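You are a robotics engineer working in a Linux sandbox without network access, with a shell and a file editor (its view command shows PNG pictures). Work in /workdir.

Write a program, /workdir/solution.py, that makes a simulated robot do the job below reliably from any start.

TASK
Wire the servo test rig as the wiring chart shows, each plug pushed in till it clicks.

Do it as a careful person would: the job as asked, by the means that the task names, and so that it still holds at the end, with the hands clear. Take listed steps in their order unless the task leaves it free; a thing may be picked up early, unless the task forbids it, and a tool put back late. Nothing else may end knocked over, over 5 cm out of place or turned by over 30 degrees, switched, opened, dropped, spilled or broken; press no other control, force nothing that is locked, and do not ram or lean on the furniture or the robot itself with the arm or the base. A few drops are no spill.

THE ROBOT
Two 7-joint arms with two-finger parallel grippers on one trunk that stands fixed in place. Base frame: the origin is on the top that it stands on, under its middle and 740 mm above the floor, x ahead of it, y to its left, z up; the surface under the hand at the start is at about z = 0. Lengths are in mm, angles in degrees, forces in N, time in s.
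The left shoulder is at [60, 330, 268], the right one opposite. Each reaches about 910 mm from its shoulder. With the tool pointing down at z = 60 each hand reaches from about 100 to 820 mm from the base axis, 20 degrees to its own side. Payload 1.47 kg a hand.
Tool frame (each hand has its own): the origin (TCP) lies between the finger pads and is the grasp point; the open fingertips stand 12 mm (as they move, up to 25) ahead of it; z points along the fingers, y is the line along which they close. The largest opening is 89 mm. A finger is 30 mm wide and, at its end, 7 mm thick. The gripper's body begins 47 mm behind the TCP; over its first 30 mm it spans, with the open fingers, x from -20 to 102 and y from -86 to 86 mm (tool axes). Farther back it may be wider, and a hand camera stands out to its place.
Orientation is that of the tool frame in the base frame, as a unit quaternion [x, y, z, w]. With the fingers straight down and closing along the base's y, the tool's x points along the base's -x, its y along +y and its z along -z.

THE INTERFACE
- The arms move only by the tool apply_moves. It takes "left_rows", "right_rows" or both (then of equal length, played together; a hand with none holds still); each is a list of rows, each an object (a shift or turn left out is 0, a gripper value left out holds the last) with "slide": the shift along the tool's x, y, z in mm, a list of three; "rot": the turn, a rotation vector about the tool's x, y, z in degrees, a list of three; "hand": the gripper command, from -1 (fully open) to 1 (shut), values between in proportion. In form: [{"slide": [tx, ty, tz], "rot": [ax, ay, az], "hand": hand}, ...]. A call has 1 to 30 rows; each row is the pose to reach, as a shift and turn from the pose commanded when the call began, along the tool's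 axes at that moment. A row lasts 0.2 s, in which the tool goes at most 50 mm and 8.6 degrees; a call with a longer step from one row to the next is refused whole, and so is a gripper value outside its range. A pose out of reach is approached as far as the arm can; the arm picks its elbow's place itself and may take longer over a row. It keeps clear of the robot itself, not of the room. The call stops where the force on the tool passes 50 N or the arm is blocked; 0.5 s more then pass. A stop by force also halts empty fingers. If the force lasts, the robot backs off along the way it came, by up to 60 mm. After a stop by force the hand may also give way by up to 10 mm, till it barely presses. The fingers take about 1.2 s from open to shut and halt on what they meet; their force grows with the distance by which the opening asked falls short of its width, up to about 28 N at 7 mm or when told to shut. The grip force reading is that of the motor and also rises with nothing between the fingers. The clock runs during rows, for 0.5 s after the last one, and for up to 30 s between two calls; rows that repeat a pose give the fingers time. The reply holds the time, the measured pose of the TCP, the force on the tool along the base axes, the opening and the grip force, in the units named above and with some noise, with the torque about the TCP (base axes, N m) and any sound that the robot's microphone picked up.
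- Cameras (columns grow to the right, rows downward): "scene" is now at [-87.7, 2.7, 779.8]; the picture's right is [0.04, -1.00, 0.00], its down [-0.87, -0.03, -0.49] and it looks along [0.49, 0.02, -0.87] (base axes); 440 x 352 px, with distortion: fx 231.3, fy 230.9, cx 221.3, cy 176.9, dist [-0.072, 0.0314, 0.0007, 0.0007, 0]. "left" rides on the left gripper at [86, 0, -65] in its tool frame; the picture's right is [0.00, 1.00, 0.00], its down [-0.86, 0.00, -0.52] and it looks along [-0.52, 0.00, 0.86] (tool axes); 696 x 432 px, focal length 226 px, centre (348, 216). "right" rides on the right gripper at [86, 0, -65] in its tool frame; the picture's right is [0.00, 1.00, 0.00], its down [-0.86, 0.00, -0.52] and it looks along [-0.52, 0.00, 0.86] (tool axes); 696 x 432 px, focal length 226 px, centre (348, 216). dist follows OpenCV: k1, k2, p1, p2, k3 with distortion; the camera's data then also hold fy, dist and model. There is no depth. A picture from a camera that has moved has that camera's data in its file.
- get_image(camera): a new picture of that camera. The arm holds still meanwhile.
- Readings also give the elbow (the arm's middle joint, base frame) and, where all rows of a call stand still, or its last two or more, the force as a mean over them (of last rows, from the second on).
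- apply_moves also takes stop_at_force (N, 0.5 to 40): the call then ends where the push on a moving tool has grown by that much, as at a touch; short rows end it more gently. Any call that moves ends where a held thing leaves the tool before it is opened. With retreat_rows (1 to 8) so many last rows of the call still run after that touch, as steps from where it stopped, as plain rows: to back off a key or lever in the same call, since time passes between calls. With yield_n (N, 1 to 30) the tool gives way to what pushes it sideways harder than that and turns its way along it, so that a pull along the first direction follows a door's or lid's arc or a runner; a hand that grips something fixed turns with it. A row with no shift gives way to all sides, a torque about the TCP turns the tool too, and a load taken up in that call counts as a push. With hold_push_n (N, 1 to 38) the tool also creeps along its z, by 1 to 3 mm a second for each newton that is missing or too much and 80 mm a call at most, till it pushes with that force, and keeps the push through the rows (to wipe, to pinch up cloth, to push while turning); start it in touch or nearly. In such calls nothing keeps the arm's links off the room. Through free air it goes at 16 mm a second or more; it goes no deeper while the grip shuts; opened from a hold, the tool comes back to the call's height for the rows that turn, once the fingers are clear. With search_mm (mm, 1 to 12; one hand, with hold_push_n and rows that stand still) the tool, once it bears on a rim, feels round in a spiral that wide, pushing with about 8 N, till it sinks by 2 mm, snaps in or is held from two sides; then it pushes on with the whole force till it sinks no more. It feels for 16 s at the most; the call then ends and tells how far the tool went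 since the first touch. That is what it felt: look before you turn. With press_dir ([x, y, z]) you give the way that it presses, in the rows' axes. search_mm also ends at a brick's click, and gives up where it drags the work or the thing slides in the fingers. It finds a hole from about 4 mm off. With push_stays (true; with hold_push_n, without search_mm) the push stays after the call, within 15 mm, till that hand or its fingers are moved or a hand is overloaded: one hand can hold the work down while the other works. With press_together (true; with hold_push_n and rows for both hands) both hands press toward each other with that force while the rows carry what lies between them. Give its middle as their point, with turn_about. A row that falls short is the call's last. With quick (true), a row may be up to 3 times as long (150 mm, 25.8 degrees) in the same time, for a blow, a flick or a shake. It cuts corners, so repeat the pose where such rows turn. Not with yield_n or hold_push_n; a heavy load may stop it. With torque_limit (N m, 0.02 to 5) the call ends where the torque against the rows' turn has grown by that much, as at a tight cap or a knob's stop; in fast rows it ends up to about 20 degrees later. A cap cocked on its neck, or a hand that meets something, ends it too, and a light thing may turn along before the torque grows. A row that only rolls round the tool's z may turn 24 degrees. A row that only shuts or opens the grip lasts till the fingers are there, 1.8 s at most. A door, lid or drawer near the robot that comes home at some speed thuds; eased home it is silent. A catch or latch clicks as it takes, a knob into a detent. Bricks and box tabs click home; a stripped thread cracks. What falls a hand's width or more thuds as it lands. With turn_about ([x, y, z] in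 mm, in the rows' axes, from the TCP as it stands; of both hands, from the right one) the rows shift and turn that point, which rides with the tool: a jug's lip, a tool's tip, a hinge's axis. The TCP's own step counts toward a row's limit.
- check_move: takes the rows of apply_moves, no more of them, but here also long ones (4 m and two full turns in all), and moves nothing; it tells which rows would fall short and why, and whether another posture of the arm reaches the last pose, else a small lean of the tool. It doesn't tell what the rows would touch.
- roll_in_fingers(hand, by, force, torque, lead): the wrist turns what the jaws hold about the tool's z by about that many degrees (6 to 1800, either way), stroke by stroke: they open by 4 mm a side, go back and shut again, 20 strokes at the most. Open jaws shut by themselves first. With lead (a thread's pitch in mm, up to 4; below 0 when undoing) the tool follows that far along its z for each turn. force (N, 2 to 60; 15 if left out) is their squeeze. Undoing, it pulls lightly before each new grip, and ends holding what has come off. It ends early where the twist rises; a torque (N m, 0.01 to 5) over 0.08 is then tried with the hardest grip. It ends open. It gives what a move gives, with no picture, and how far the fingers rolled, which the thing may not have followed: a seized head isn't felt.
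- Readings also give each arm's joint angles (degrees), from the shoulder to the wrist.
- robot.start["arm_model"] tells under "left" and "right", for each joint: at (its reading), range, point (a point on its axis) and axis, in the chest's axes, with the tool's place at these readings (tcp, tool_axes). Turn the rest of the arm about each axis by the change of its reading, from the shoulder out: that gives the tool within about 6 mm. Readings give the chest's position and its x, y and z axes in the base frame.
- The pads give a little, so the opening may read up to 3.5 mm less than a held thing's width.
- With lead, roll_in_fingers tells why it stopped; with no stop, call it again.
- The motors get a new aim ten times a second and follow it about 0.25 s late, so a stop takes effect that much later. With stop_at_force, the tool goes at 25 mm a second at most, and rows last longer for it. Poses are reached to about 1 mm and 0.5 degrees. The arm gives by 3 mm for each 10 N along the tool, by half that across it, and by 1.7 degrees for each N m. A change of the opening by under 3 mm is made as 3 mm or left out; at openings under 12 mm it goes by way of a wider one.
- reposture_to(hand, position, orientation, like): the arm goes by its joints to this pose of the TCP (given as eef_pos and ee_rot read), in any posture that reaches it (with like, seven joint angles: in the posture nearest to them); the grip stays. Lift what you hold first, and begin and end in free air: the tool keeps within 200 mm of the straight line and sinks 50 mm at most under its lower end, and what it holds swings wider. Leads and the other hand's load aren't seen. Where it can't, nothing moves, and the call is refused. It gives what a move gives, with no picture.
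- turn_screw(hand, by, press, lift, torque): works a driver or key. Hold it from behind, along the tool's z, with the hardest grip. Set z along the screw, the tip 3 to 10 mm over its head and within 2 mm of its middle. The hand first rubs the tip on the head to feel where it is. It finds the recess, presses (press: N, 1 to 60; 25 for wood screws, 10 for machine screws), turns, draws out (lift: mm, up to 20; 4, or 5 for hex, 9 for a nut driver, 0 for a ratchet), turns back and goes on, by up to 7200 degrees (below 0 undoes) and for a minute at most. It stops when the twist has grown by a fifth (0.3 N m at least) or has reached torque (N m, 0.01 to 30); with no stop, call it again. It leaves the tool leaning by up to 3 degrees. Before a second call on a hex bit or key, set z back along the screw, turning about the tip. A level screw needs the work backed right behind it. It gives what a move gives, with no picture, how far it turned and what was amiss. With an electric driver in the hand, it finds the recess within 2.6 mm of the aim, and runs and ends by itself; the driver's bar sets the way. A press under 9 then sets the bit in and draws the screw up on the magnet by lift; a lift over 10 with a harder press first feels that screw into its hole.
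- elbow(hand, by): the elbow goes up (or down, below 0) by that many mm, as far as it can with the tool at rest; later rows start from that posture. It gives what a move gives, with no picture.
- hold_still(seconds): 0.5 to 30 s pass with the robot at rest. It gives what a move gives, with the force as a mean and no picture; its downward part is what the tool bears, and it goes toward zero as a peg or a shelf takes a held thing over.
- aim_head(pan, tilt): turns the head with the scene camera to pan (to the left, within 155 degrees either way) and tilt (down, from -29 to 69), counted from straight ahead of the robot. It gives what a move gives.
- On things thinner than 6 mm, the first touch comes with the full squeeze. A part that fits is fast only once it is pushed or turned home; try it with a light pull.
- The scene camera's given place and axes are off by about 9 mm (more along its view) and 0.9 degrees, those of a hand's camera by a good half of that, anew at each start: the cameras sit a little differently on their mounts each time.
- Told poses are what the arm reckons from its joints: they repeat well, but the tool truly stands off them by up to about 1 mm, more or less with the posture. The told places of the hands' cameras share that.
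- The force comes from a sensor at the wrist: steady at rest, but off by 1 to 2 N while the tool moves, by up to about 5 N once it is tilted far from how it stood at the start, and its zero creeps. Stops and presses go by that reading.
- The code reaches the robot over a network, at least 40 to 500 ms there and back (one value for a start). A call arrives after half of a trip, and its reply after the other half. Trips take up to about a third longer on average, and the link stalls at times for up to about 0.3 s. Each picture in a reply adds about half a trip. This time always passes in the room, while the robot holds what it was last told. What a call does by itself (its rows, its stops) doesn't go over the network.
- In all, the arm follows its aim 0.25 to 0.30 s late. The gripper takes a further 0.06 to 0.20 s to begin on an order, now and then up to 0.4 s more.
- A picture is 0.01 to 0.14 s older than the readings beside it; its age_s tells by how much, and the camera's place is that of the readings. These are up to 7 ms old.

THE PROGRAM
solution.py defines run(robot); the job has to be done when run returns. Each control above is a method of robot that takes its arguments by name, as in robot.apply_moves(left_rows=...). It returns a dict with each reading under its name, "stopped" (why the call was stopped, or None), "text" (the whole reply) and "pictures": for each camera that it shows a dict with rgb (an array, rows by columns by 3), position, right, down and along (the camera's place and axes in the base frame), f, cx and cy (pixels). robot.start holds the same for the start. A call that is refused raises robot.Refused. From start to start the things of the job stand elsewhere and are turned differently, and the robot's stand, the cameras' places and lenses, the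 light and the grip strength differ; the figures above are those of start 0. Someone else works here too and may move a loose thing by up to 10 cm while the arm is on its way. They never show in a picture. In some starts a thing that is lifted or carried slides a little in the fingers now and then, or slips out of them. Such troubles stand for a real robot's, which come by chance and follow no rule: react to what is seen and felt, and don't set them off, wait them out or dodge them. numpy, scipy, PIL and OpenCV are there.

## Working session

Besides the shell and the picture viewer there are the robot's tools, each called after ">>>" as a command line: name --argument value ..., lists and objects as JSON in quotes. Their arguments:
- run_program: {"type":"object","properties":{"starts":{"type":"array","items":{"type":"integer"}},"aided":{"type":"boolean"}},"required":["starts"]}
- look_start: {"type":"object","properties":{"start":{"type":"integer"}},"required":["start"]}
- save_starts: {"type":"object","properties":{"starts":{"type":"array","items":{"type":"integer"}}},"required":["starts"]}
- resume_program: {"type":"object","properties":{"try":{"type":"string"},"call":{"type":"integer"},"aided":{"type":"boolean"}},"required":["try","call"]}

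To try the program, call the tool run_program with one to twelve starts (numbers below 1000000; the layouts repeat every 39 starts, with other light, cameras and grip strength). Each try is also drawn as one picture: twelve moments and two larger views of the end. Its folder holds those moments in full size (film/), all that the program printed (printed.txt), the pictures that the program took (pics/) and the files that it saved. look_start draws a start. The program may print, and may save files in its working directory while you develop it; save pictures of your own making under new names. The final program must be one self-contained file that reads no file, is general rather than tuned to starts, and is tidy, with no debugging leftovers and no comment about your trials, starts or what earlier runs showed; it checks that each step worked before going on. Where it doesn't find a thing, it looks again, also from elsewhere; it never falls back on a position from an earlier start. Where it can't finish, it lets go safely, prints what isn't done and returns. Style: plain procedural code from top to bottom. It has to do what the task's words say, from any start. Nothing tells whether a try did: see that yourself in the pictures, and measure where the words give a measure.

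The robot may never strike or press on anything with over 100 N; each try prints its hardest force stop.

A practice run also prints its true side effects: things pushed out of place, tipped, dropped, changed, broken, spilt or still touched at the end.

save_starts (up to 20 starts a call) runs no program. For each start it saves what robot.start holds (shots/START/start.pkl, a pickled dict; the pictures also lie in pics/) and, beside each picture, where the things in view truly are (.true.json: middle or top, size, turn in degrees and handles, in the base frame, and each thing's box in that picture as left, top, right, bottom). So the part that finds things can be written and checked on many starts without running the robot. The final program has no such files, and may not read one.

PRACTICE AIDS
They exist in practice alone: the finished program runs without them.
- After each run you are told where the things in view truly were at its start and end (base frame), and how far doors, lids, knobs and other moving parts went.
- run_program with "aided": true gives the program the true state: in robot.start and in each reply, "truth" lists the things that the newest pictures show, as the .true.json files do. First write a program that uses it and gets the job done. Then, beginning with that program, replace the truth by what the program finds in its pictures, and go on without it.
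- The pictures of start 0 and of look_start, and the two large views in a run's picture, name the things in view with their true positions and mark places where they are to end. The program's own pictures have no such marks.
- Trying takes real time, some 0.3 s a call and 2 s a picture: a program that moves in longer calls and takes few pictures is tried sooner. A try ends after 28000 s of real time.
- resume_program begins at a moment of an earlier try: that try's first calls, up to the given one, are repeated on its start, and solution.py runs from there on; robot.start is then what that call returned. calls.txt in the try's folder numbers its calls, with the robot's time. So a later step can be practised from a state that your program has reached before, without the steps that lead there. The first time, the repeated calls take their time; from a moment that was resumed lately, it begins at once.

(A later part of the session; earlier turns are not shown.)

>>> run_program --starts '[1053,1063,1072,1076,1082,1089]'

```text
start 1053: the program ran to its end; ended at 4221 s after 2512 calls; force stops 4, the hardest at 59 N; side effects: none; picture: runs/034_start1053/film.png
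truly, at the start (base frame, mm): power lead middle [257.0, 71.0, 3.0]; power plug middle [363.0, 88.0, 7.0], turned -103.0 degrees; power plug middle [345.0, 10.0, 7.0], turned -103.0 degrees; bus lead middle [233.0, 224.0, 4.0]; bus plug middle [343.0, 212.0, 8.0], turned -119.0 degrees; bus plug middle [301.0, 143.0, 7.0], turned -117.0 degrees; camera lead middle [216.0, -237.0, 3.0]; camera plug middle [291.0, -160.0, 7.0], turned -66.0 degrees; camera plug middle [323.0, -234.0, 7.0], turned -66.0 degrees; power lead middle [228.0, 240.0, 5.0]; power plug middle [262.0, 333.0, 7.0], turned -50.0 degrees; power plug middle [344.0, 275.0, 7.0], turned -60.0 degrees; bus lead middle [290.0, -72.0, 3.0]; bus plug middle [394.0, -42.0, 7.0], turned -96.0 degrees; bus plug middle [387.0, -122.0, 7.0], turned -96.0 degrees; wiring chart middle [625.0, 50.0, 133.0], turned -90.0 degrees
truly, at the end (base frame, mm): power lead middle [331.0, 286.0, 22.0]; power plug middle [428.0, 328.0, 37.0], turned -90.0 degrees; power plug middle [429.0, 244.0, 36.0], turned -90.0 degrees; bus lead middle [287.0, -432.0, 8.0]; bus plug middle [335.0, -390.0, 9.0], turned -107.0 degrees; bus plug middle [382.0, -472.0, 10.0], turned -55.0 degrees; camera lead middle [333.0, 12.0, 18.0]; camera plug middle [428.0, 73.0, 36.0], turned -90.0 degrees; camera plug middle [428.0, -50.0, 36.0], turned -91.0 degrees; power lead middle [347.0, 190.0, 49.0]; power plug middle [429.0, 196.0, 36.0], turned -152.0 degrees; power plug middle [429.0, 123.0, 36.0], turned -90.0 degrees; bus lead middle [304.0, -575.0, 3.0]; bus plug middle [406.0, -528.0, 7.0], turned -86.0 degrees; bus plug middle [403.0, -618.0, 7.0], turned -92.0 degrees; spare wheel middle [360.0, -720.0, 13.0], turned 40.0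 degrees
Stopped: no plug goes into controller BUS or shoulder IN
Not plugged: controller BUS, shoulder IN, shoulder OUT, elbow IN

start 1063: the program ran to its end; ended at 874 s after 538 calls; force stops 2, the hardest at 50 N; side effects: none; picture: runs/034_start1063/film.png
truly, at the start (base frame, mm): power lead middle [249.0, -44.0, 3.0]; power plug middle [344.0, 4.0, 7.0], turned -85.0 degrees; power plug middle [351.0, -75.0, 7.0], turned -85.0 degrees; bus lead middle [264.0, 75.0, 3.0]; bus plug middle [362.0, 120.0, 7.0], turned -87.0 degrees; bus plug middle [366.0, 40.0, 7.0], turned -87.0 degrees; camera lead middle [215.0, -233.0, 3.0]; camera plug middle [311.0, -187.0, 7.0], turned -86.0 degrees; camera plug middle [316.0, -267.0, 7.0], turned -86.0 degrees; power lead middle [271.0, 246.0, 3.0]; power plug middle [365.0, 296.0, 7.0], turned -84.0 degrees; power plug middle [374.0, 217.0, 7.0], turned -84.0 degrees; bus lead middle [287.0, -236.0, 11.0]; bus plug middle [377.0, -181.0, 7.0], turned -79.0 degrees; bus plug middle [392.0, -260.0, 7.0], turned -79.0 degrees; wiring chart middle [625.0, -50.0, 133.0], turned -90.0 degrees
truly, at the end (base frame, mm): power lead middle [332.0, 60.0, 19.0]; power plug middle [429.0, 96.0, 36.0], turned -90.0 degrees; power plug middle [429.0, 23.0, 36.0], turned -90.0 degrees; bus lead middle [334.0, -147.0, 21.0]; bus plug middle [430.0, -77.0, 36.0], turned -90.0 degrees; bus plug middle [430.0, -218.0, 36.0], turned -90.0 degrees; camera lead middle [333.0, -89.0, 18.0]; camera plug middle [428.0, -27.0, 36.0], turned -90.0 degrees; camera plug middle [429.0, -151.0, 36.0], turned -90.0 degrees; power lead middle [332.0, 186.0, 19.0]; power plug middle [429.0, 228.0, 36.0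], turned -90.0 degrees; power plug middle [428.0, 144.0, 37.0], turned -90.0 degrees; bus lead middle [334.0, -293.0, 26.0]; bus plug middle [430.0, -262.0, 36.0], turned -90.0 degrees; bus plug middle [430.0, -335.0, 37.0], turned -90.0 degrees; spare wheel middle [360.0, -820.0, 13.0], turned 40.0 degrees
All ten plugs have clicked home.

start 1072: the program ran to its end; ended at 909 s after 550 calls; force stops 0; side effects: none; picture: runs/034_start1072/film.png
truly, at the start (base frame, mm): power lead middle [287.0, -44.0, 10.0]; power plug middle [358.0, 34.0, 7.0], turned -65.0 degrees; power plug middle [392.0, -39.0, 7.0], turned -65.0 degrees; bus lead middle [261.0, 157.0, 3.0]; bus plug middle [369.0, 163.0, 7.0], turned -108.0 degrees; bus plug middle [344.0, 87.0, 7.0], turned -108.0 degrees; camera lead middle [269.0, -317.0, 3.0]; camera plug middle [355.0, -253.0, 7.0], turned -76.0 degrees; camera plug middle [375.0, -331.0, 7.0], turned -76.0 degrees; power lead middle [295.0, 260.0, 3.0]; power plug middle [385.0, 318.0, 7.0], turned -79.0 degrees; power plug middle [399.0, 239.0, 7.0], turned -79.0 degrees; bus lead middle [193.0, -53.0, 3.0]; bus plug middle [291.0, -7.0, 7.0], turned -86.0 degrees; bus plug middle [296.0, -87.0, 7.0], turned -86.0 degrees; wiring chart middle [628.0, 2.0, 133.0], turned -90.0 degrees
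truly, at the end (base frame, mm): power lead middle [332.0, 109.0, 24.0]; power plug middle [429.0, 146.0, 36.0], turned -90.0 degrees; power plug middle [429.0, 73.0, 36.0], turned -90.0 degrees; bus lead middle [334.0, -97.0, 21.0]; bus plug middle [430.0, -27.0, 36.0], turned -90.0 degrees; bus plug middle [430.0, -168.0, 36.0], turned -90.0 degrees; camera lead middle [333.0, -39.0, 17.0]; camera plug middle [428.0, 23.0, 35.0], turned -90.0 degrees; camera plug middle [429.0, -101.0, 36.0], turned -90.0 degrees; power lead middle [332.0, 236.0, 19.0]; power plug middle [429.0, 278.0, 36.0], turned -90.0 degrees; power plug middle [429.0, 194.0, 36.0], turned -90.0 degrees; bus lead middle [332.0, -248.0, 19.0]; bus plug middle [430.0, -212.0, 36.0], turned -90.0 degrees; bus plug middle [430.0, -285.0, 36.0], turned -90.0 degrees; spare wheel middle [360.0, -770.0, 13.0], turned 40.0 degrees
All ten plugs have clicked home.

start 1076: the program ran to its end; ended at 1120 s after 553 calls; force stops 0; side effects: none; picture: runs/034_start1076/film.png
truly, at the start (base frame, mm): power lead middle [241.0, 20.0, 3.0]; power plug middle [342.0, 54.0, 7.0], turned -93.0 degrees; power plug middle [337.0, -26.0, 7.0], turned -93.0 degrees; bus lead middle [266.0, 138.0, 3.0]; bus plug middle [367.0, 178.0, 7.0], turned -90.0 degrees; bus plug middle [367.0, 98.0, 7.0], turned -90.0 degrees; camera lead middle [179.0, -201.0, 3.0]; camera plug middle [272.0, -149.0, 7.0], turned -83.0 degrees; camera plug middle [282.0, -228.0, 7.0], turned -83.0 degrees; power lead middle [186.0, 208.0, 4.0]; power plug middle [291.0, 230.0, 7.0], turned -101.0 degrees; power plug middle [276.0, 150.0, 8.0], turned -100.0 degrees; bus lead middle [287.0, -166.0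, 3.0]; bus plug middle [388.0, -126.0, 7.0], turned -90.0 degrees; bus plug middle [388.0, -206.0, 7.0], turned -90.0 degrees; wiring chart middle [625.0, 0.0, 133.0], turned -90.0 degrees
truly, at the end (base frame, mm): power lead middle [332.0, 110.0, 19.0]; power plug middle [429.0, 146.0, 36.0], turned -90.0 degrees; power plug middle [429.0, 73.0, 36.0], turned -91.0 degrees; bus lead middle [334.0, -97.0, 21.0]; bus plug middle [430.0, -27.0, 36.0], turned -90.0 degrees; bus plug middle [430.0, -168.0, 37.0], turned -90.0 degrees; camera lead middle [334.0, -39.0, 18.0]; camera plug middle [429.0, 23.0, 36.0], turned -90.0 degrees; camera plug middle [429.0, -101.0, 36.0], turned -90.0 degrees; power lead middle [331.0, 233.0, 23.0]; power plug middle [429.0, 278.0, 36.0], turned 10.0 degrees; power plug middle [429.0, 194.0, 36.0], turned -90.0 degrees; bus lead middle [332.0, -248.0, 19.0]; bus plug middle [430.0, -212.0, 36.0], turned -90.0 degrees; bus plug middle [430.0, -285.0, 36.0], turned -90.0 degrees; spare wheel middle [360.0, -770.0, 13.0], turned 40.0 degrees
All ten plugs have clicked home.

start 1082: the program ran to its end; ended at 1006 s after 517 calls; force stops 1, the hardest at 50 N; side effects: none; picture: runs/034_start1082/film.png
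truly, at the start (base frame, mm): power lead middle [273.0, 9.0, 3.0]; power plug middle [370.0, 54.0, 7.0], turned -87.0 degrees; power plug middle [374.0, -26.0, 7.0], turned -87.0 degrees; bus lead middle [192.0, 42.0, 4.0]; bus plug middle [291.0, 87.0, 7.0], turned -88.0 degrees; bus plug middle [295.0, 7.0, 7.0], turned -87.0 degrees; camera lead middle [303.0, -244.0, 4.0]; camera plug middle [407.0, -217.0, 8.0], turned -96.0 degrees; camera plug middle [396.0, -291.0, 7.0], turned -94.0 degrees; power lead middle [280.0, 265.0, 3.0]; power plug middle [386.0, 280.0, 7.0], turned -104.0 degrees; power plug middle [367.0, 203.0, 7.0], turned -104.0 degrees; bus lead middle [297.0, -186.0, 4.0]; bus plug middle [357.0, -97.0, 7.0], turned -56.0 degrees; bus plug middle [403.0, -163.0, 7.0], turned -57.0 degrees; wiring chart middle [626.0, 2.0, 133.0], turned -91.0 degrees
truly, at the end (base frame, mm): power lead middle [332.0, 110.0, 19.0]; power plug middle [429.0, 146.0, 36.0], turned -90.0 degrees; power plug middle [429.0, 73.0, 36.0], turned -90.0 degrees; bus lead middle [334.0, -97.0, 21.0]; bus plug middle [431.0, -27.0, 36.0], turned -90.0 degrees; bus plug middle [430.0, -168.0, 36.0], turned -90.0 degrees; camera lead middle [333.0, -39.0, 18.0]; camera plug middle [429.0, 23.0, 36.0], turned -90.0 degrees; camera plug middle [429.0, -101.0, 36.0], turned -90.0 degrees; power lead middle [332.0, 236.0, 19.0]; power plug middle [429.0, 278.0, 36.0], turned -90.0 degrees; power plug middle [429.0, 194.0, 36.0], turned -90.0 degrees; bus lead middle [332.0, -245.0, 19.0]; bus plug middle [430.0, -212.0, 36.0], turned -90.0 degrees; bus plug middle [430.0, -285.0, 36.0], turned -90.0 degrees; spare wheel middle [360.0, -770.0, 13.0], turned 40.0 degrees
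All ten plugs have clicked home.

start 1089: the program ran to its end; ended at 1266 s after 757 calls; force stops 1, the hardest at 50 N; side effects: none; picture: runs/034_start1089/film.png
truly, at the start (base frame, mm): power lead middle [229.0, 39.0, 3.0]; power plug middle [340.0, 57.0, 7.0], turned -93.0 degrees; power plug middle [314.0, 6.0, 7.0], turned -86.0 degrees; bus lead middle [283.0, 146.0, 4.0]; bus plug middle [391.0, 170.0, 7.0], turned -94.0 degrees; bus plug middle [375.0, 96.0, 7.0], turned -97.0 degrees; camera lead middle [283.0, -275.0, 3.0]; camera plug middle [373.0, -218.0, 7.0], turned -80.0 degrees; camera plug middle [387.0, -297.0, 7.0], turned -80.0 degrees; power lead middle [290.0, 202.0, 4.0]; power plug middle [349.0, 291.0, 7.0], turned -57.0 degrees; power plug middle [394.0, 225.0, 7.0], turned -56.0 degrees; bus lead middle [253.0, -81.0, 3.0]; bus plug middle [361.0, -116.0, 7.0], turned -125.0 degrees; bus plug middle [305.0, -166.0, 7.0], turned -125.0 degrees; wiring chart middle [629.0, -13.0, 133.0], turned -91.0 degrees
truly, at the end (base frame, mm): power lead middle [332.0, 109.0, 19.0]; power plug middle [429.0, 146.0, 36.0], turned -90.0 degrees; power plug middle [429.0, 73.0, 36.0], turned -90.0 degrees; bus lead middle [335.0, -97.0, 19.0]; bus plug middle [430.0, -27.0, 36.0], turned -90.0 degrees; bus plug middle [430.0, -168.0, 36.0], turned -90.0 degrees; camera lead middle [336.0, -43.0, 20.0]; camera plug middle [428.0, 23.0, 36.0], turned -90.0 degrees; camera plug middle [428.0, -101.0, 37.0], turned -90.0 degrees; power lead middle [331.0, 236.0, 24.0]; power plug middle [429.0, 194.0, 36.0], turned 90.0 degrees; power plug middle [429.0, 278.0, 36.0], turned 90.0 degrees; bus lead middle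 [332.0, -247.0, 19.0]; bus plug middle [430.0, -212.0, 36.0], turned -90.0 degrees; bus plug middle [430.0, -285.0, 36.0], turned -90.0 degrees; spare wheel middle [360.0, -770.0, 13.0], turned 40.0 degrees
All ten plugs have clicked home.
```

```bash
cd /workdir && python3 ev.py '034_*'
```

```text
== 034_start1053
S20 (5,19) 
  pinch yellow 33 right 0 [229 -68] -100 [ 248 -565] -95 @25 S27 (5,20) 
  pinch yellow -44 right -10 [223 274] -186 [ 207 -433] -110 @32 REFUSED#139(reposture<hop<travel<pinch) 
  pinch yellow -50 right -12 [233 271] -204 [ 199 -431] -115 @32 
   !#142 follow<glide<hop<travel r 232.7 272.2 188.8 yaw 156 F0.3 -0.2 0.3 ['right hand out of reach, approached as far as the arm can: row 2 (row 2: the arm would meet the other arm; short by 26.0 mm and 0.0 degrees)'] 
  pinch yellow -73 right 10 [178 205] -230 [ 210 -463] -240 @32 REFUSED#143(reposture<hop<travel<pinch) 
  pinch yellow -79 right 12 [186 199] -215 [ 202 -467] -235 @32 REFUSED#144(reposture<hop<travel<pinch) 
  pinch yellow -82 right -14 [241 266] -209 [ 190 -429] -120 @32 
   !#157 follow<sweep<move_lead<lay_out r 241.3 264.2 375.0 yaw 151 F0.6 -0.2 -0.1 ['right hand out of reach, approached as far as the arm can: row 3 (row 3: the arm is stretched; short by 4.0 mm and 0.0 degrees)'] 
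   !#159 follow<glide<put_down<move_lead r 251.2 262.6 373.8 yaw 151 F0.5 -0.1 -0.2 ['right hand out of reach, approached as far as the arm can: row 1 (row 1: the arm is stretched; short by 21.0 mm and 0.0 degrees)'] S34 (5,20) 
  pinch yellow -26 right 8 [235 355] -138 [ 217 -459] -65 @39 
   !#196 follow<glide<hop<travel r 235.0 352.4 189.8 yaw -138 F0.1 -0.3 0.0 ['right hand out of reach, approached as far as the arm can: row 1 (row 1: the arm is stretched; short by 3.0 mm and 0.0 degrees)'] 
  pinch yellow -32 right 10 [229 347] -116 [ 210 -463] -60 @39 
   !#207 follow<glide<move_lead<lay_out r 230.9 345.3 214.5 yaw -116 F0.4 -0.4 -0.2 ['right hand out of reach, approached as far as the arm can: row 5 (row 5: the arm is stretched; short by 8.0 mm and 0.0 degrees)'] 
   !#209 follow<glide<put_down<move_lead r 234.6 344.3 212.9 yaw -116 F0.4 -0.5 0.0 ['right hand out of reach, approached as far as the arm can: row 1 (row 1: the arm is stretched; short by 18.0 mm and 0.0 degrees)'] 
   !#213 follow<glide<rise<hop r 303.9 344.0 127.0 yaw -116 F0.3 -0.1 0.0 ['right hand out of reach, approached as far as the arm can: row 1 (row 1: the arm is stretched; short by 9.0 mm and 0.0 degrees)'] S41 (4,19) S47 (4,19) 
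  pinch yellow -73 right 14 [277 373] -126 [ 190 -446] -60 @52 REFUSED#268(reposture<hop<travel<pinch) 
  pinch yellow -73 right 14 [277 373] -306 [ 190 -446] -240 @52 REFUSED#270(reposture<hop<travel<pinch) 
  pinch yellow -79 right -10 [366 340] -252 [ 210 -411] -120 @52 REFUSED#271(reposture<hop<travel<pinch) 
  pinch yellow -80 right 12 [284 380] -141 [ 199 -443] -65 @52 REFUSED#272(reposture<hop<travel<pinch) 
  pinch yellow -80 right 12 [284 380] -321 [ 199 -443] -245 @52 REFUSED#273(reposture<hop<travel<pinch) 
  pinch yellow -87 right -12 [369 330] -257 [ 202 -408] -125 @52 REFUSED#274(reposture<hop<travel<pinch) 
  pinch yellow -88 right 10 [293 385] -154 [ 207 -441] -70 @52 REFUSED#275(reposture<hop<travel<pinch) 
  pinch yellow -88 right 10 [293 385] -334 [ 207 -441] -250 @52 REFUSED#276(reposture<hop<travel<pinch) S53 (4,19) S59 (4,20) 
  pinch yellow -60 right -12 [368 331] -256 [ 199 -431] -115 @64 REFUSED#329(reposture<hop<travel<pinch) 
  pinch yellow -68 right -10 [366 341] -255 [ 207 -433] -110 @64 REFUSED#331(reposture<hop<travel<pinch) 
  pinch yellow -73 right 14 [277 373] -123 [ 194 -471] -50 @64 REFUSED#332(reposture<hop<travel<pinch) 
  pinch yellow -73 right 14 [277 373] -303 [ 194 -471] -230 @64 REFUSED#333(reposture<hop<travel<pinch) 
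  pinch yellow -82 right -14 [371 321] -260 [ 190 -429] -120 @64 REFUSED#334(reposture<hop<travel<pinch) 
  pinch yellow -99 right -8 [363 350] -248 [ 215 -436] -105 @64 
  pinch yellow -99 right 6 [312 391] -177 [ 225 -456] -70 @64 REFUSED#335(reposture<hop<travel<pinch) 
  pinch yellow -99 right 2 [331 387] -205 [ 240 -448] -80 @64 REFUSED#336(reposture<hop<travel<pinch) S65 (4,19) S71 (4,17) spot-2 
  pinch red -41 right 0 [203 188] -223 [233 290] -275 @76 
   !#399 follow<sweep<move_lead<lay_out r 360.4 270.3 279.3 yaw 85 F0.1 0.0 0.0 ['right hand out of reach, approached as far as the arm can: row 22 (row 22: the arm is stretched; short by 13.0 mm and 0.0 degrees)'] gapsNone,None@78 S79 (3,28) S85 (4,24) 
  pinch yellow -34 right -8 [296 343] -229 [ 217 -415] -115 @90 REFUSED#466(reposture<hop<travel<pinch) 
  pinch yellow -35 right 8 [226 364] -152 [ 215 -439] -75 @90 REFUSED#468(reposture<hop<travel<pinch) 
  pinch yellow -38 right -6 [289 350] -224 [ 225 -419] -110 @90 REFUSED#469(reposture<hop<travel<pinch) 
  pinch yellow -41 right 6 [235 368] -161 [ 223 -437] -80 @90 REFUSED#470(reposture<hop<travel<pinch) 
  pinch yellow -41 right -4 [281 356] -219 [ 233 -422] -105 @90 REFUSED#471(reposture<hop<travel<pinch) 
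  pinch yellow -43 right -2 [273 362] -212 [ 240 -426] -100 @90 REFUSED#472(reposture<hop<travel<pinch) 
  pinch yellow -44 right 0 [265 367] -201 [ 248 -430] -95 @90 REFUSED#473(reposture<hop<travel<pinch) 
  pinch yellow -45 right 4 [245 370] -175 [ 232 -434] -85 @90 REFUSED#474(reposture<hop<travel<pinch) S91 (5,19) 
  pinch yellow -36 right -8 [293 346] -227 [ 217 -415] -115 @96 REFUSED#505(reposture<hop<travel<pinch) 
  pinch yellow -38 right 6 [232 367] -157 [ 223 -437] -80 @96 REFUSED#507(reposture<hop<travel<pinch) 
  pinch yellow -40 right -6 [286 353] -222 [ 225 -419] -110 @96 REFUSED#508(reposture<hop<travel<pinch) 
  pinch yellow -43 right -4 [279 359] -217 [ 233 -422] -105 @96 REFUSED#509(reposture<hop<travel<pinch) 
  pinch yellow -44 right 0 [261 368] -197 [ 248 -430] -95 @96 REFUSED#510(reposture<hop<travel<pinch) 
  pinch yellow -45 right 8 [223 362] -147 [ 215 -439] -75 @96 REFUSED#511(reposture<hop<travel<pinch) 
  pinch yellow -45 right -2 [270 365] -208 [ 240 -426] -100 @96 REFUSED#512(reposture<hop<travel<pinch) 
  pinch yellow -51 right -10 [300 338] -231 [ 210 -411] -120 @96 REFUSED#513(reposture<hop<travel<pinch) S97 (5,19) 
  pinch yellow -39 right -6 [287 352] -222 [ 225 -419] -110 @102 REFUSED#544(reposture<hop<travel<pinch) 
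  pinch yellow -40 right 6 [233 368] -161 [ 223 -437] -80 @102 REFUSED#546(reposture<hop<travel<pinch) 
  pinch yellow -41 right 8 [224 363] -148 [ 215 -439] -75 @102 REFUSED#547(reposture<hop<travel<pinch) 
  pinch yellow -43 right -4 [280 358] -217 [ 233 -422] -105 @102 REFUSED#548(reposture<hop<travel<pinch) 
  pinch yellow -44 right 0 [262 368] -197 [ 248 -430] -95 @102 REFUSED#549(reposture<hop<travel<pinch) 
  pinch yellow -44 right -2 [271 364] -208 [ 240 -426] -100 @102 REFUSED#550(reposture<hop<travel<pinch) 
  pinch yellow -61 right -8 [295 345] -227 [ 217 -415] -115 @102 REFUSED#551(reposture<hop<travel<pinch) 
  pinch yellow -69 right 4 [243 370] -175 [ 232 -434] -85 @102 REFUSED#552(reposture<hop<travel<pinch) S103 (5,19) 
  pinch yellow -40 right -6 [287 352] -224 [ 225 -419] -110 @108 REFUSED#583(reposture<hop<travel<pinch) 
  pinch yellow -41 right 8 [224 363] -147 [ 215 -439] -75 @108 REFUSED#585(reposture<hop<travel<pinch) 
  pinch yellow -43 right -4 [280 358] -217 [ 233 -422] -105 @108 REFUSED#586(reposture<hop<travel<pinch) 
  pinch yellow -44 right 0 [262 368] -198 [ 248 -430] -95 @108 REFUSED#587(reposture<hop<travel<pinch) 
  pinch yellow -45 right -2 [271 364] -208 [ 240 -426] -100 @108 REFUSED#588(reposture<hop<travel<pinch) 
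  pinch yellow -61 right -8 [294 345] -226 [ 217 -415] -115 @108 REFUSED#589(reposture<hop<travel<pinch) 
  pinch yellow -64 right 6 [233 367] -160 [ 223 -437] -80 @108 REFUSED#590(reposture<hop<travel<pinch) 
  pinch yellow -76 right -10 [301 337] -228 [ 210 -411] -120 @108 REFUSED#591(reposture<hop<travel<pinch) S109 (5,21) 
  battery OUT [363  89] h-12 l c51 @114 LIMIT#631 push#631[11.4,0.1,-3.1] push#637 LIMIT#643 push#643[5.6,0.1,-9.6] 
   !#647 follow<glide<put_down<plug_in l 343.2 328.2 35.0 yaw 0 F-0.8 -0.4 3.5 ['stopped in row 4 (left hand): the force on the tool changed by as much as was asked'] gapsNone,None@119 S120 (5,21) 
  pinch yellow -35 right 8 [226 362] -147 [ 217 -459] -65 @125 REFUSED#683(reposture<hop<travel<pinch) 
  pinch yellow -45 right 0 [264 368] -197 [ 248 -445] -85 @125 REFUSED#685(reposture<hop<travel<pinch) 
  pinch yellow -45 right -2 [273 364] -208 [ 240 -442] -90 @125 REFUSED#686(reposture<hop<travel<pinch) 
  pinch yellow -46 right -4 [281 358] -216 [ 232 -440] -95 @125 REFUSED#687(reposture<hop<travel<pinch) 
  pinch yellow -56 right -6 [289 352] -222 [ 223 -438] -100 @125 REFUSED#688(reposture<hop<travel<pinch) 
  pinch yellow -72 right 10 [218 356] -136 [ 210 -463] -60 @125 SHORT#691 
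  pinch yellow -88 right 6 [235 366] -157 [ 225 -456] -70 @125 REFUSED#693(reposture<hop<travel<pinch) 
  pinch yellow -94 right 4 [244 370] -170 [ 233 -452] -75 @125 REFUSED#694(reposture<hop<travel<pinch) S126 (5,19) 
  pinch yellow -35 right 8 [226 362] -147 [ 215 -439] -75 @131 REFUSED#726(reposture<hop<travel<pinch) 
  pinch yellow -45 right 0 [264 368] -197 [ 248 -430] -95 @131 REFUSED#728(reposture<hop<travel<pinch) 
  pinch yellow -45 right -2 [273 364] -208 [ 240 -426] -100 @131 REFUSED#729(reposture<hop<travel<pinch) 
  pinch yellow -46 right -4 [281 358] -216 [ 233 -422] -105 @131 REFUSED#730(reposture<hop<travel<pinch) 
  pinch yellow -56 right -6 [289 352] -222 [ 225 -419] -110 @131 REFUSED#731(reposture<hop<travel<pinch) 
  pinch yellow -73 right 10 [218 356] -137 [ 207 -441] -70 @131 SHORT#734 
  pinch yellow -111 left -4 [281 358] 144 [ 233 -422] 255 @131 LIMIT#747 
   !#752 follow<sweep<move_lead<lay_out l 303.6 -279.8 307.8 yaw -127 F-0.4 0.3 0.0 ['left hand out of reach, approached as far as the arm can: row 12 (row 12: the arm is stretched; short by 11.0 mm and 1.0 degrees)'] S133 (4,21) S139 (4,20) 
  battery OUT [384 271] h-32 l c12 @144 push#822[5.8,-0.1,2.1] LIMIT#828 ok 
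  stop IN [312 153] h-59 l c70 @148 ok S152 (3,19) S158 (3,19) 
  pinch red 33 left 0 [246 -81] 178 [188 70] 85 @163 close 0.98 [-4.6 1.2 15. ] gapsNone,None@165 S166 (2,18) S172 (3,19) 
  stop OUT [284  90] h-38 l c108 @177 WIDTH#982:14.0 ok 
  controller POWER [298  19] h-159 r c26 @180 gaps-1.0,None@182 
  pinch red 28 left -30 [346 34] 18 [323 116] 180 @183 close 0.78 [-27.9 4.6 39. ] WIDTH#1023:0.0 gaps-0.5,None@185 
  pinch red 24 left -26 [356 44] 72 [303 116] 180 @186 close 0.93 [-37.4 5.3 42. ] WIDTH#1043:0.0 gaps-0.5,None@188 
  pinch red 28 left -29 [330 27] 23 [323 116] 180 @189 close 1.03 [-21.3 4.7 33. ] WIDTH#1063:6.6 gaps-0.5,None@191 
  pinch red 24 left -23 [343 52] 94 [303 116] 180 @192 close 1.12 [-12.1 -0.1 9. ] 
   !#1082 follow<glide<lower<pinch_at l 332.0 53.0 28.5 yaw 93 F-0.1 -0.3 1.9 ['stopped in row 4 (left hand): the force on the tool changed by as much as was asked'] gaps-0.5,None@194 
  controller POWER [283  16] h-164 r c42 @195 WIDTH#1102:14.0 push#1109[2.1,-2.6,7.7] push#1115[1.6,-1.3,8.1] push#1121[2.6,-0.9,9.1] gaps0.0,None@200 
  pinch red 19 left -18 [338 151] 247 [283 116] 180 @202 close 1.27 [-4.5 1. 9. ] 
   !#1150 follow<glide<lower<pinch_at l 334.1 151.6 27.4 yaw -113 F-0.2 0.2 0.6 ['stopped in row 4 (left hand): the force on the tool changed by as much as was asked'] gaps-0.5,None@204 
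  pinch red 16 left -15 [331 132] 250 [263 116] 180 @206 close 1.32 [-4.3 1.5 9. ] HEARD#1174heard: pop 
   !#1174 follow<sweep<draw_end<second_end l 262.0 116.4 30.6 yaw -179 F-0.7 0.3 0.0 ['heard: pop'] HEARD#1180heard: thud 
   !#1180 fingers<view<plug_gaps<check_lin l 432.6 160.0 190.6 yaw 0 F-0.1 0.3 0.0 ['heard: thud'] gapsNone,None@208 S209 (2,20) S215 (2,20) 
  pinch red -31 left 0 [379 0] 86 [188 70] 265 @220 close 1.0 [-10.8 4.7 15. ] 
   !#1239 follow<glide<lower<pinch_at l 367.8 5.0 28.9 yaw 86 F-0.4 0.1 1.4 ['stopped in row 4 (left hand): the force on the tool changed by as much as was asked'] gapsNone,None@222 S223 (2,21) S229 (3,21) 
  pinch red 33 right 0 [397 -9] 12 [188 70] -95 @234 close 1.03 [-26.4 11.5 30. ] WIDTH#1304:2.4 gapsNone,None@236 S237 (2,21) S243 (2,18) 
  pinch red -15 left 0 [216 -13] 137 [188 70] 85 @248 close 1.13 [-1.6 -1.7 9. ] gapsNone,None@250 S251 (3,20) S257 (3,18) 
  stop OUT [330 100] h27 l c71 @262 WIDTH#1444:14.0 ok 
  controller POWER [269 144] h-86 r c111 @266 ok S270 (2,19) S276 (2,20) 
  controller CAMERA [ 290 -159] h21 r c116 @281 ok 
  camera USB [ 317 -131] h-65 r c63 @284 ok S288 (1,20) S294 (1,20) 
  pinch yellow -17 right 4 [ 272 -324] 21 [ 232 -434] -85 @299 close 0.73 [ 2.9 -7.5 3. ] gapsNone,None@301 S302 (2,17) 
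  controller BUS [ 390 -422] h-125 r c42 @307 WIDTH#1688:14.0 gapsNone,None@309 S310 (2,18) 
  pinch yellow 33 right 0 [245 28] -132 [ 248 -445] -85 @315 S317 (2,19) 
  controller BUS [ 329 -393] h-84 r c80 @322 WIDTH#1777:14.0 gapsNone,None@324 S325 (2,18) 
  pinch yellow 33 right 0 [236 -14] -113 [ 248 -445] -85 @330 S332 (2,17) 
  pinch yellow 33 right 0 [ 246 -449] -78 [ 248 -445] -85 @337 gapsNone,None@339 S340 (2,18) 
  controller BUS [ 329 -389] h-88 r c72 @345 WIDTH#1913:14.0 gapsNone,None@347 S348 (2,17) 
  pinch yellow 33 right 0 [234 -8] -112 [ 248 -445] -85 @353 S355 (2,18) 
  controller BUS [ 324 -406] h-105 r c47 @360 WIDTH#2002:14.0 gapsNone,None@362 S363 (2,19) 
  pinch yellow 33 right 0 [238 11] -115 [ 248 -445] -85 @368 S370 (2,16) 
  controller BUS [ 320 -385] h-82 r c87 @375 WIDTH#2091:14.0 gapsNone,None@377 S378 (2,19) 
  pinch yellow 33 right 0 [234 -14] -109 [ 248 -445] -85 @383 S385 (2,18) 
  pinch yellow 33 right 0 [ 248 -448] -81 [ 248 -445] -85 @390 gapsNone,None@392 S393 (2,17) 
  controller BUS [ 330 -385] h-84 r c79 @398 WIDTH#2227:14.0 gapsNone,None@400 S401 (2,18) 
  pinch yellow 33 right 0 [238 -8] -107 [ 248 -445] -85 @406 S408 (2,20) 
  controller BUS [ 330 -394] h-90 r c68 @413 WIDTH#2316:14.0 gapsNone,None@415 S416 (2,18) 
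  pinch yellow 33 right 0 [233 -4] -107 [ 248 -445] -85 @421 S423 (2,19) 
  controller BUS [ 329 -395] h-90 r c68 @428 WIDTH#2405:14.0 gapsNone,None@430 S431 (2,16) 
  pinch yellow 33 right 0 [231 -6] -106 [ 248 -445] -85 @436 S438 (2,17) 
  pinch yellow 33 right 0 [ 245 -445] -82 [ 248 -445] -85 @443 gapsNone,None@445 
  ## Stopped: no plug goes into controller BUS or shoulder IN 
  ## Not plugged: controller BUS, shoulder IN, shoulder OUT, elbow IN
== 034_start1063
S20 (4,8) S26 (4,8) 
  pinch yellow 28 right -4 [ 231 -229] -104 [ 232 -657] -105 @31 LIMIT#121 S33 (5,12) 
  pinch yellow 33 right 0 [204 66] -85 [ 248 -530] -85 @38 S40 (5,23) 
  stop IN [374 217] h5 l c47 @45 ok 
  battery OUT [369 293] h29 l c30 @48 ok S52 (4,22) 
  stop OUT [344   4] h3 l c79 @57 ok 
  controller POWER [356 -68] h-41 l c33 @60 ok S64 (3,23) 
  controller CAMERA [ 310 -186] h4 r c112 @69 ok 
  camera USB [ 323 -247] h-68 r c56 @72 ok S76 (2,21) 
  controller BUS [ 396 -465] h0 r c38 @81 ok 
  shoulder IN [ 313 -287] h-69 r c65 @84 ok S88 (1,13) 
  shoulder OUT [ 375 -608] h11 r c179 @93 ok 
  elbow IN [ 303 -434] h-63 r c77 @96 LIMIT#507 ok 
  ## All ten plugs have clicked home.
== 034_start1072
S20 (5,8) 
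  pinch yellow 33 right 0 [133 -62] -87 [ 248 -615] -95 @25 S27 (5,7) 
  pinch yellow 33 right 0 [204 175] -113 [ 248 -480] -95 @32 S34 (5,7) 
  stop IN [400 239] h10 l c16 @39 ok 
  battery OUT [386 317] h16 l c25 @42 ok S46 (4,7) 
  stop OUT [311  39] h34 l c84 @51 ok 
  pinch red 28 left -29 [359 -10] -33 [323 66] 0 @54 gaps0.5,None@56 
  controller POWER [372  60] h-14 l c41 @57 ok S61 (3,7) 
  controller CAMERA [ 355 -253] h15 r c57 @66 ok 
  camera USB [ 335 -188] h-62 r c46 @69 ok gaps-3.5,-4.0@72 S73 (2,7) 
  controller BUS [ 400 -437] h-3 r c61 @78 ok 
  shoulder IN [ 305 -240] h-69 r c74 @81 ok S85 (1,6) 
  shoulder OUT [ 405 -579] h-6 r c200 @90 ok 
  elbow IN [ 299 -396] h-64 r c81 @93 ok gaps0.0,-4.0@99 
  ## All ten plugs have clicked home.
== 034_start1076
S20 (5,11) 
  pinch yellow 30 right 2 [ 228 -178] -79 [ 241 -617] -90 @25 S27 (5,9) 
  pinch yellow 33 right 0 [206 136] -271 [ 249 -480] -275 @32 S34 (4,12) S40 (5,21) 
  battery OUT [292 243] h4 l c130 @45 WIDTH#210:14.0 ok 
  stop IN [251 164] h-79 r c127 @48 ok S52 (4,11) 
  stop OUT [342  54] h-4 l c81 @57 ok 
  controller POWER [344 -20] h-45 l c44 @60 ok S64 (3,10) 
  controller CAMERA [ 264 -141] h-52 l c120 @69 ok 
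  camera USB [ 259 -176] h-85 r c121 @72 ok S76 (2,11) 
  controller BUS [ 404 -442] h-5 r c63 @81 ok 
  shoulder IN [ 307 -240] h-69 r c72 @84 ok S88 (1,10) 
  shoulder OUT [ 397 -589] h-12 r c207 @93 ok 
  elbow IN [ 320 -430] h-66 r c77 @96 ok gaps0.0,-4.5@102 
  ## All ten plugs have clicked home.
== 034_start1082
S20 (5,8) 
  pinch yellow 27 right 6 [ 274 -240] -12 [ 223 -622] -80 @25 LIMIT#102 S27 (5,9) 
  pinch yellow 33 right 0 [133 36] -89 [ 248 -480] -95 @32 S34 (5,11) 
  stop IN [367 203] h-14 l c46 @39 ok 
  battery OUT [387 280] h0 l c40 @42 ok S46 (4,11) 
  stop OUT [370  56] h2 l c55 @51 ok 
  controller POWER [378 -17] h-34 l c17 @54 ok S58 (3,11) 
  controller CAMERA [ 363 -215] h5 r c59 @63 ok 
  camera USB [ 348 -182] h-56 r c34 @66 ok S70 (2,11) 
  controller BUS [ 407 -443] h-5 r c63 @75 ok 
  shoulder IN [ 311 -239] h-68 r c68 @78 ok S82 (1,7) 
  shoulder OUT [ 390 -600] h-16 r c211 @87 ok 
  elbow IN [ 326 -439] h-60 r c75 @90 ok 
  ## All ten plugs have clicked home.
== 034_start1089
S20 (5,14) 
  pinch yellow 33 right 0 [209 -40] -145 [ 248 -615] -95 @25 LIMIT#102 S27 (5,21) 
  pinch yellow 29 right 2 [221 145] -95 [ 240 -482] -90 @32 S34 (5,20) 
  battery OUT [337 201] h-4 l c85 @39 push#193[2.9,0.0,-4.6] push#199[2.6,-0.2,-5.4] push#205[2.2,0.2,-6.0] gapsNone,None@44 S45 (5,21) 
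  stop IN [322 327] h56 l c59 @50 ok 
  battery OUT [356 287] h27 l c44 @53 ok S57 (4,22) 
  stop OUT [340  58] h-5 l c81 @62 ok 
  controller POWER [329   6] h-45 l c58 @65 ok S69 (3,21) 
  controller CAMERA [ 373 -218] h11 r c42 @74 ok 
  camera USB [ 343 -180] h-58 r c39 @77 ok S81 (2,18) 
  controller BUS [ 399 -453] h-10 r c73 @86 ok 
  shoulder IN [ 312 -245] h-66 r c67 @89 ok S93 (1,22) 
  shoulder OUT [ 401 -578] h-4 r c200 @98 ok 
  elbow IN [ 301 -395] h-64 r c79 @101 ok gaps-0.5,None@107 S112 
  pinch black 28 left -27 [366 -97] -14 [ 322 -108] 0 @117 WIDTH#626:2.3 HEARD#627heard: pop 
   !#627 follow<glide<rise<draw_end l 366.8 -97.7 85.2 yaw -14 F-0.1 0.1 0.2 ['heard: pop'] gaps-1.0,None@119 S122 
  pinch black 28 left -27 [ 356 -107] 5 [ 322 -108] 0 @127 close 1.18 [-9.7 3.4 15. ] gaps-0.5,None@129 
  camera USB [ 416 -112] h5 r c6 @130 push#714[4.8,-0.1,3.6] push#720[4.5,-1.0,3.6] ok 
  ## All ten plugs have clicked home.
```

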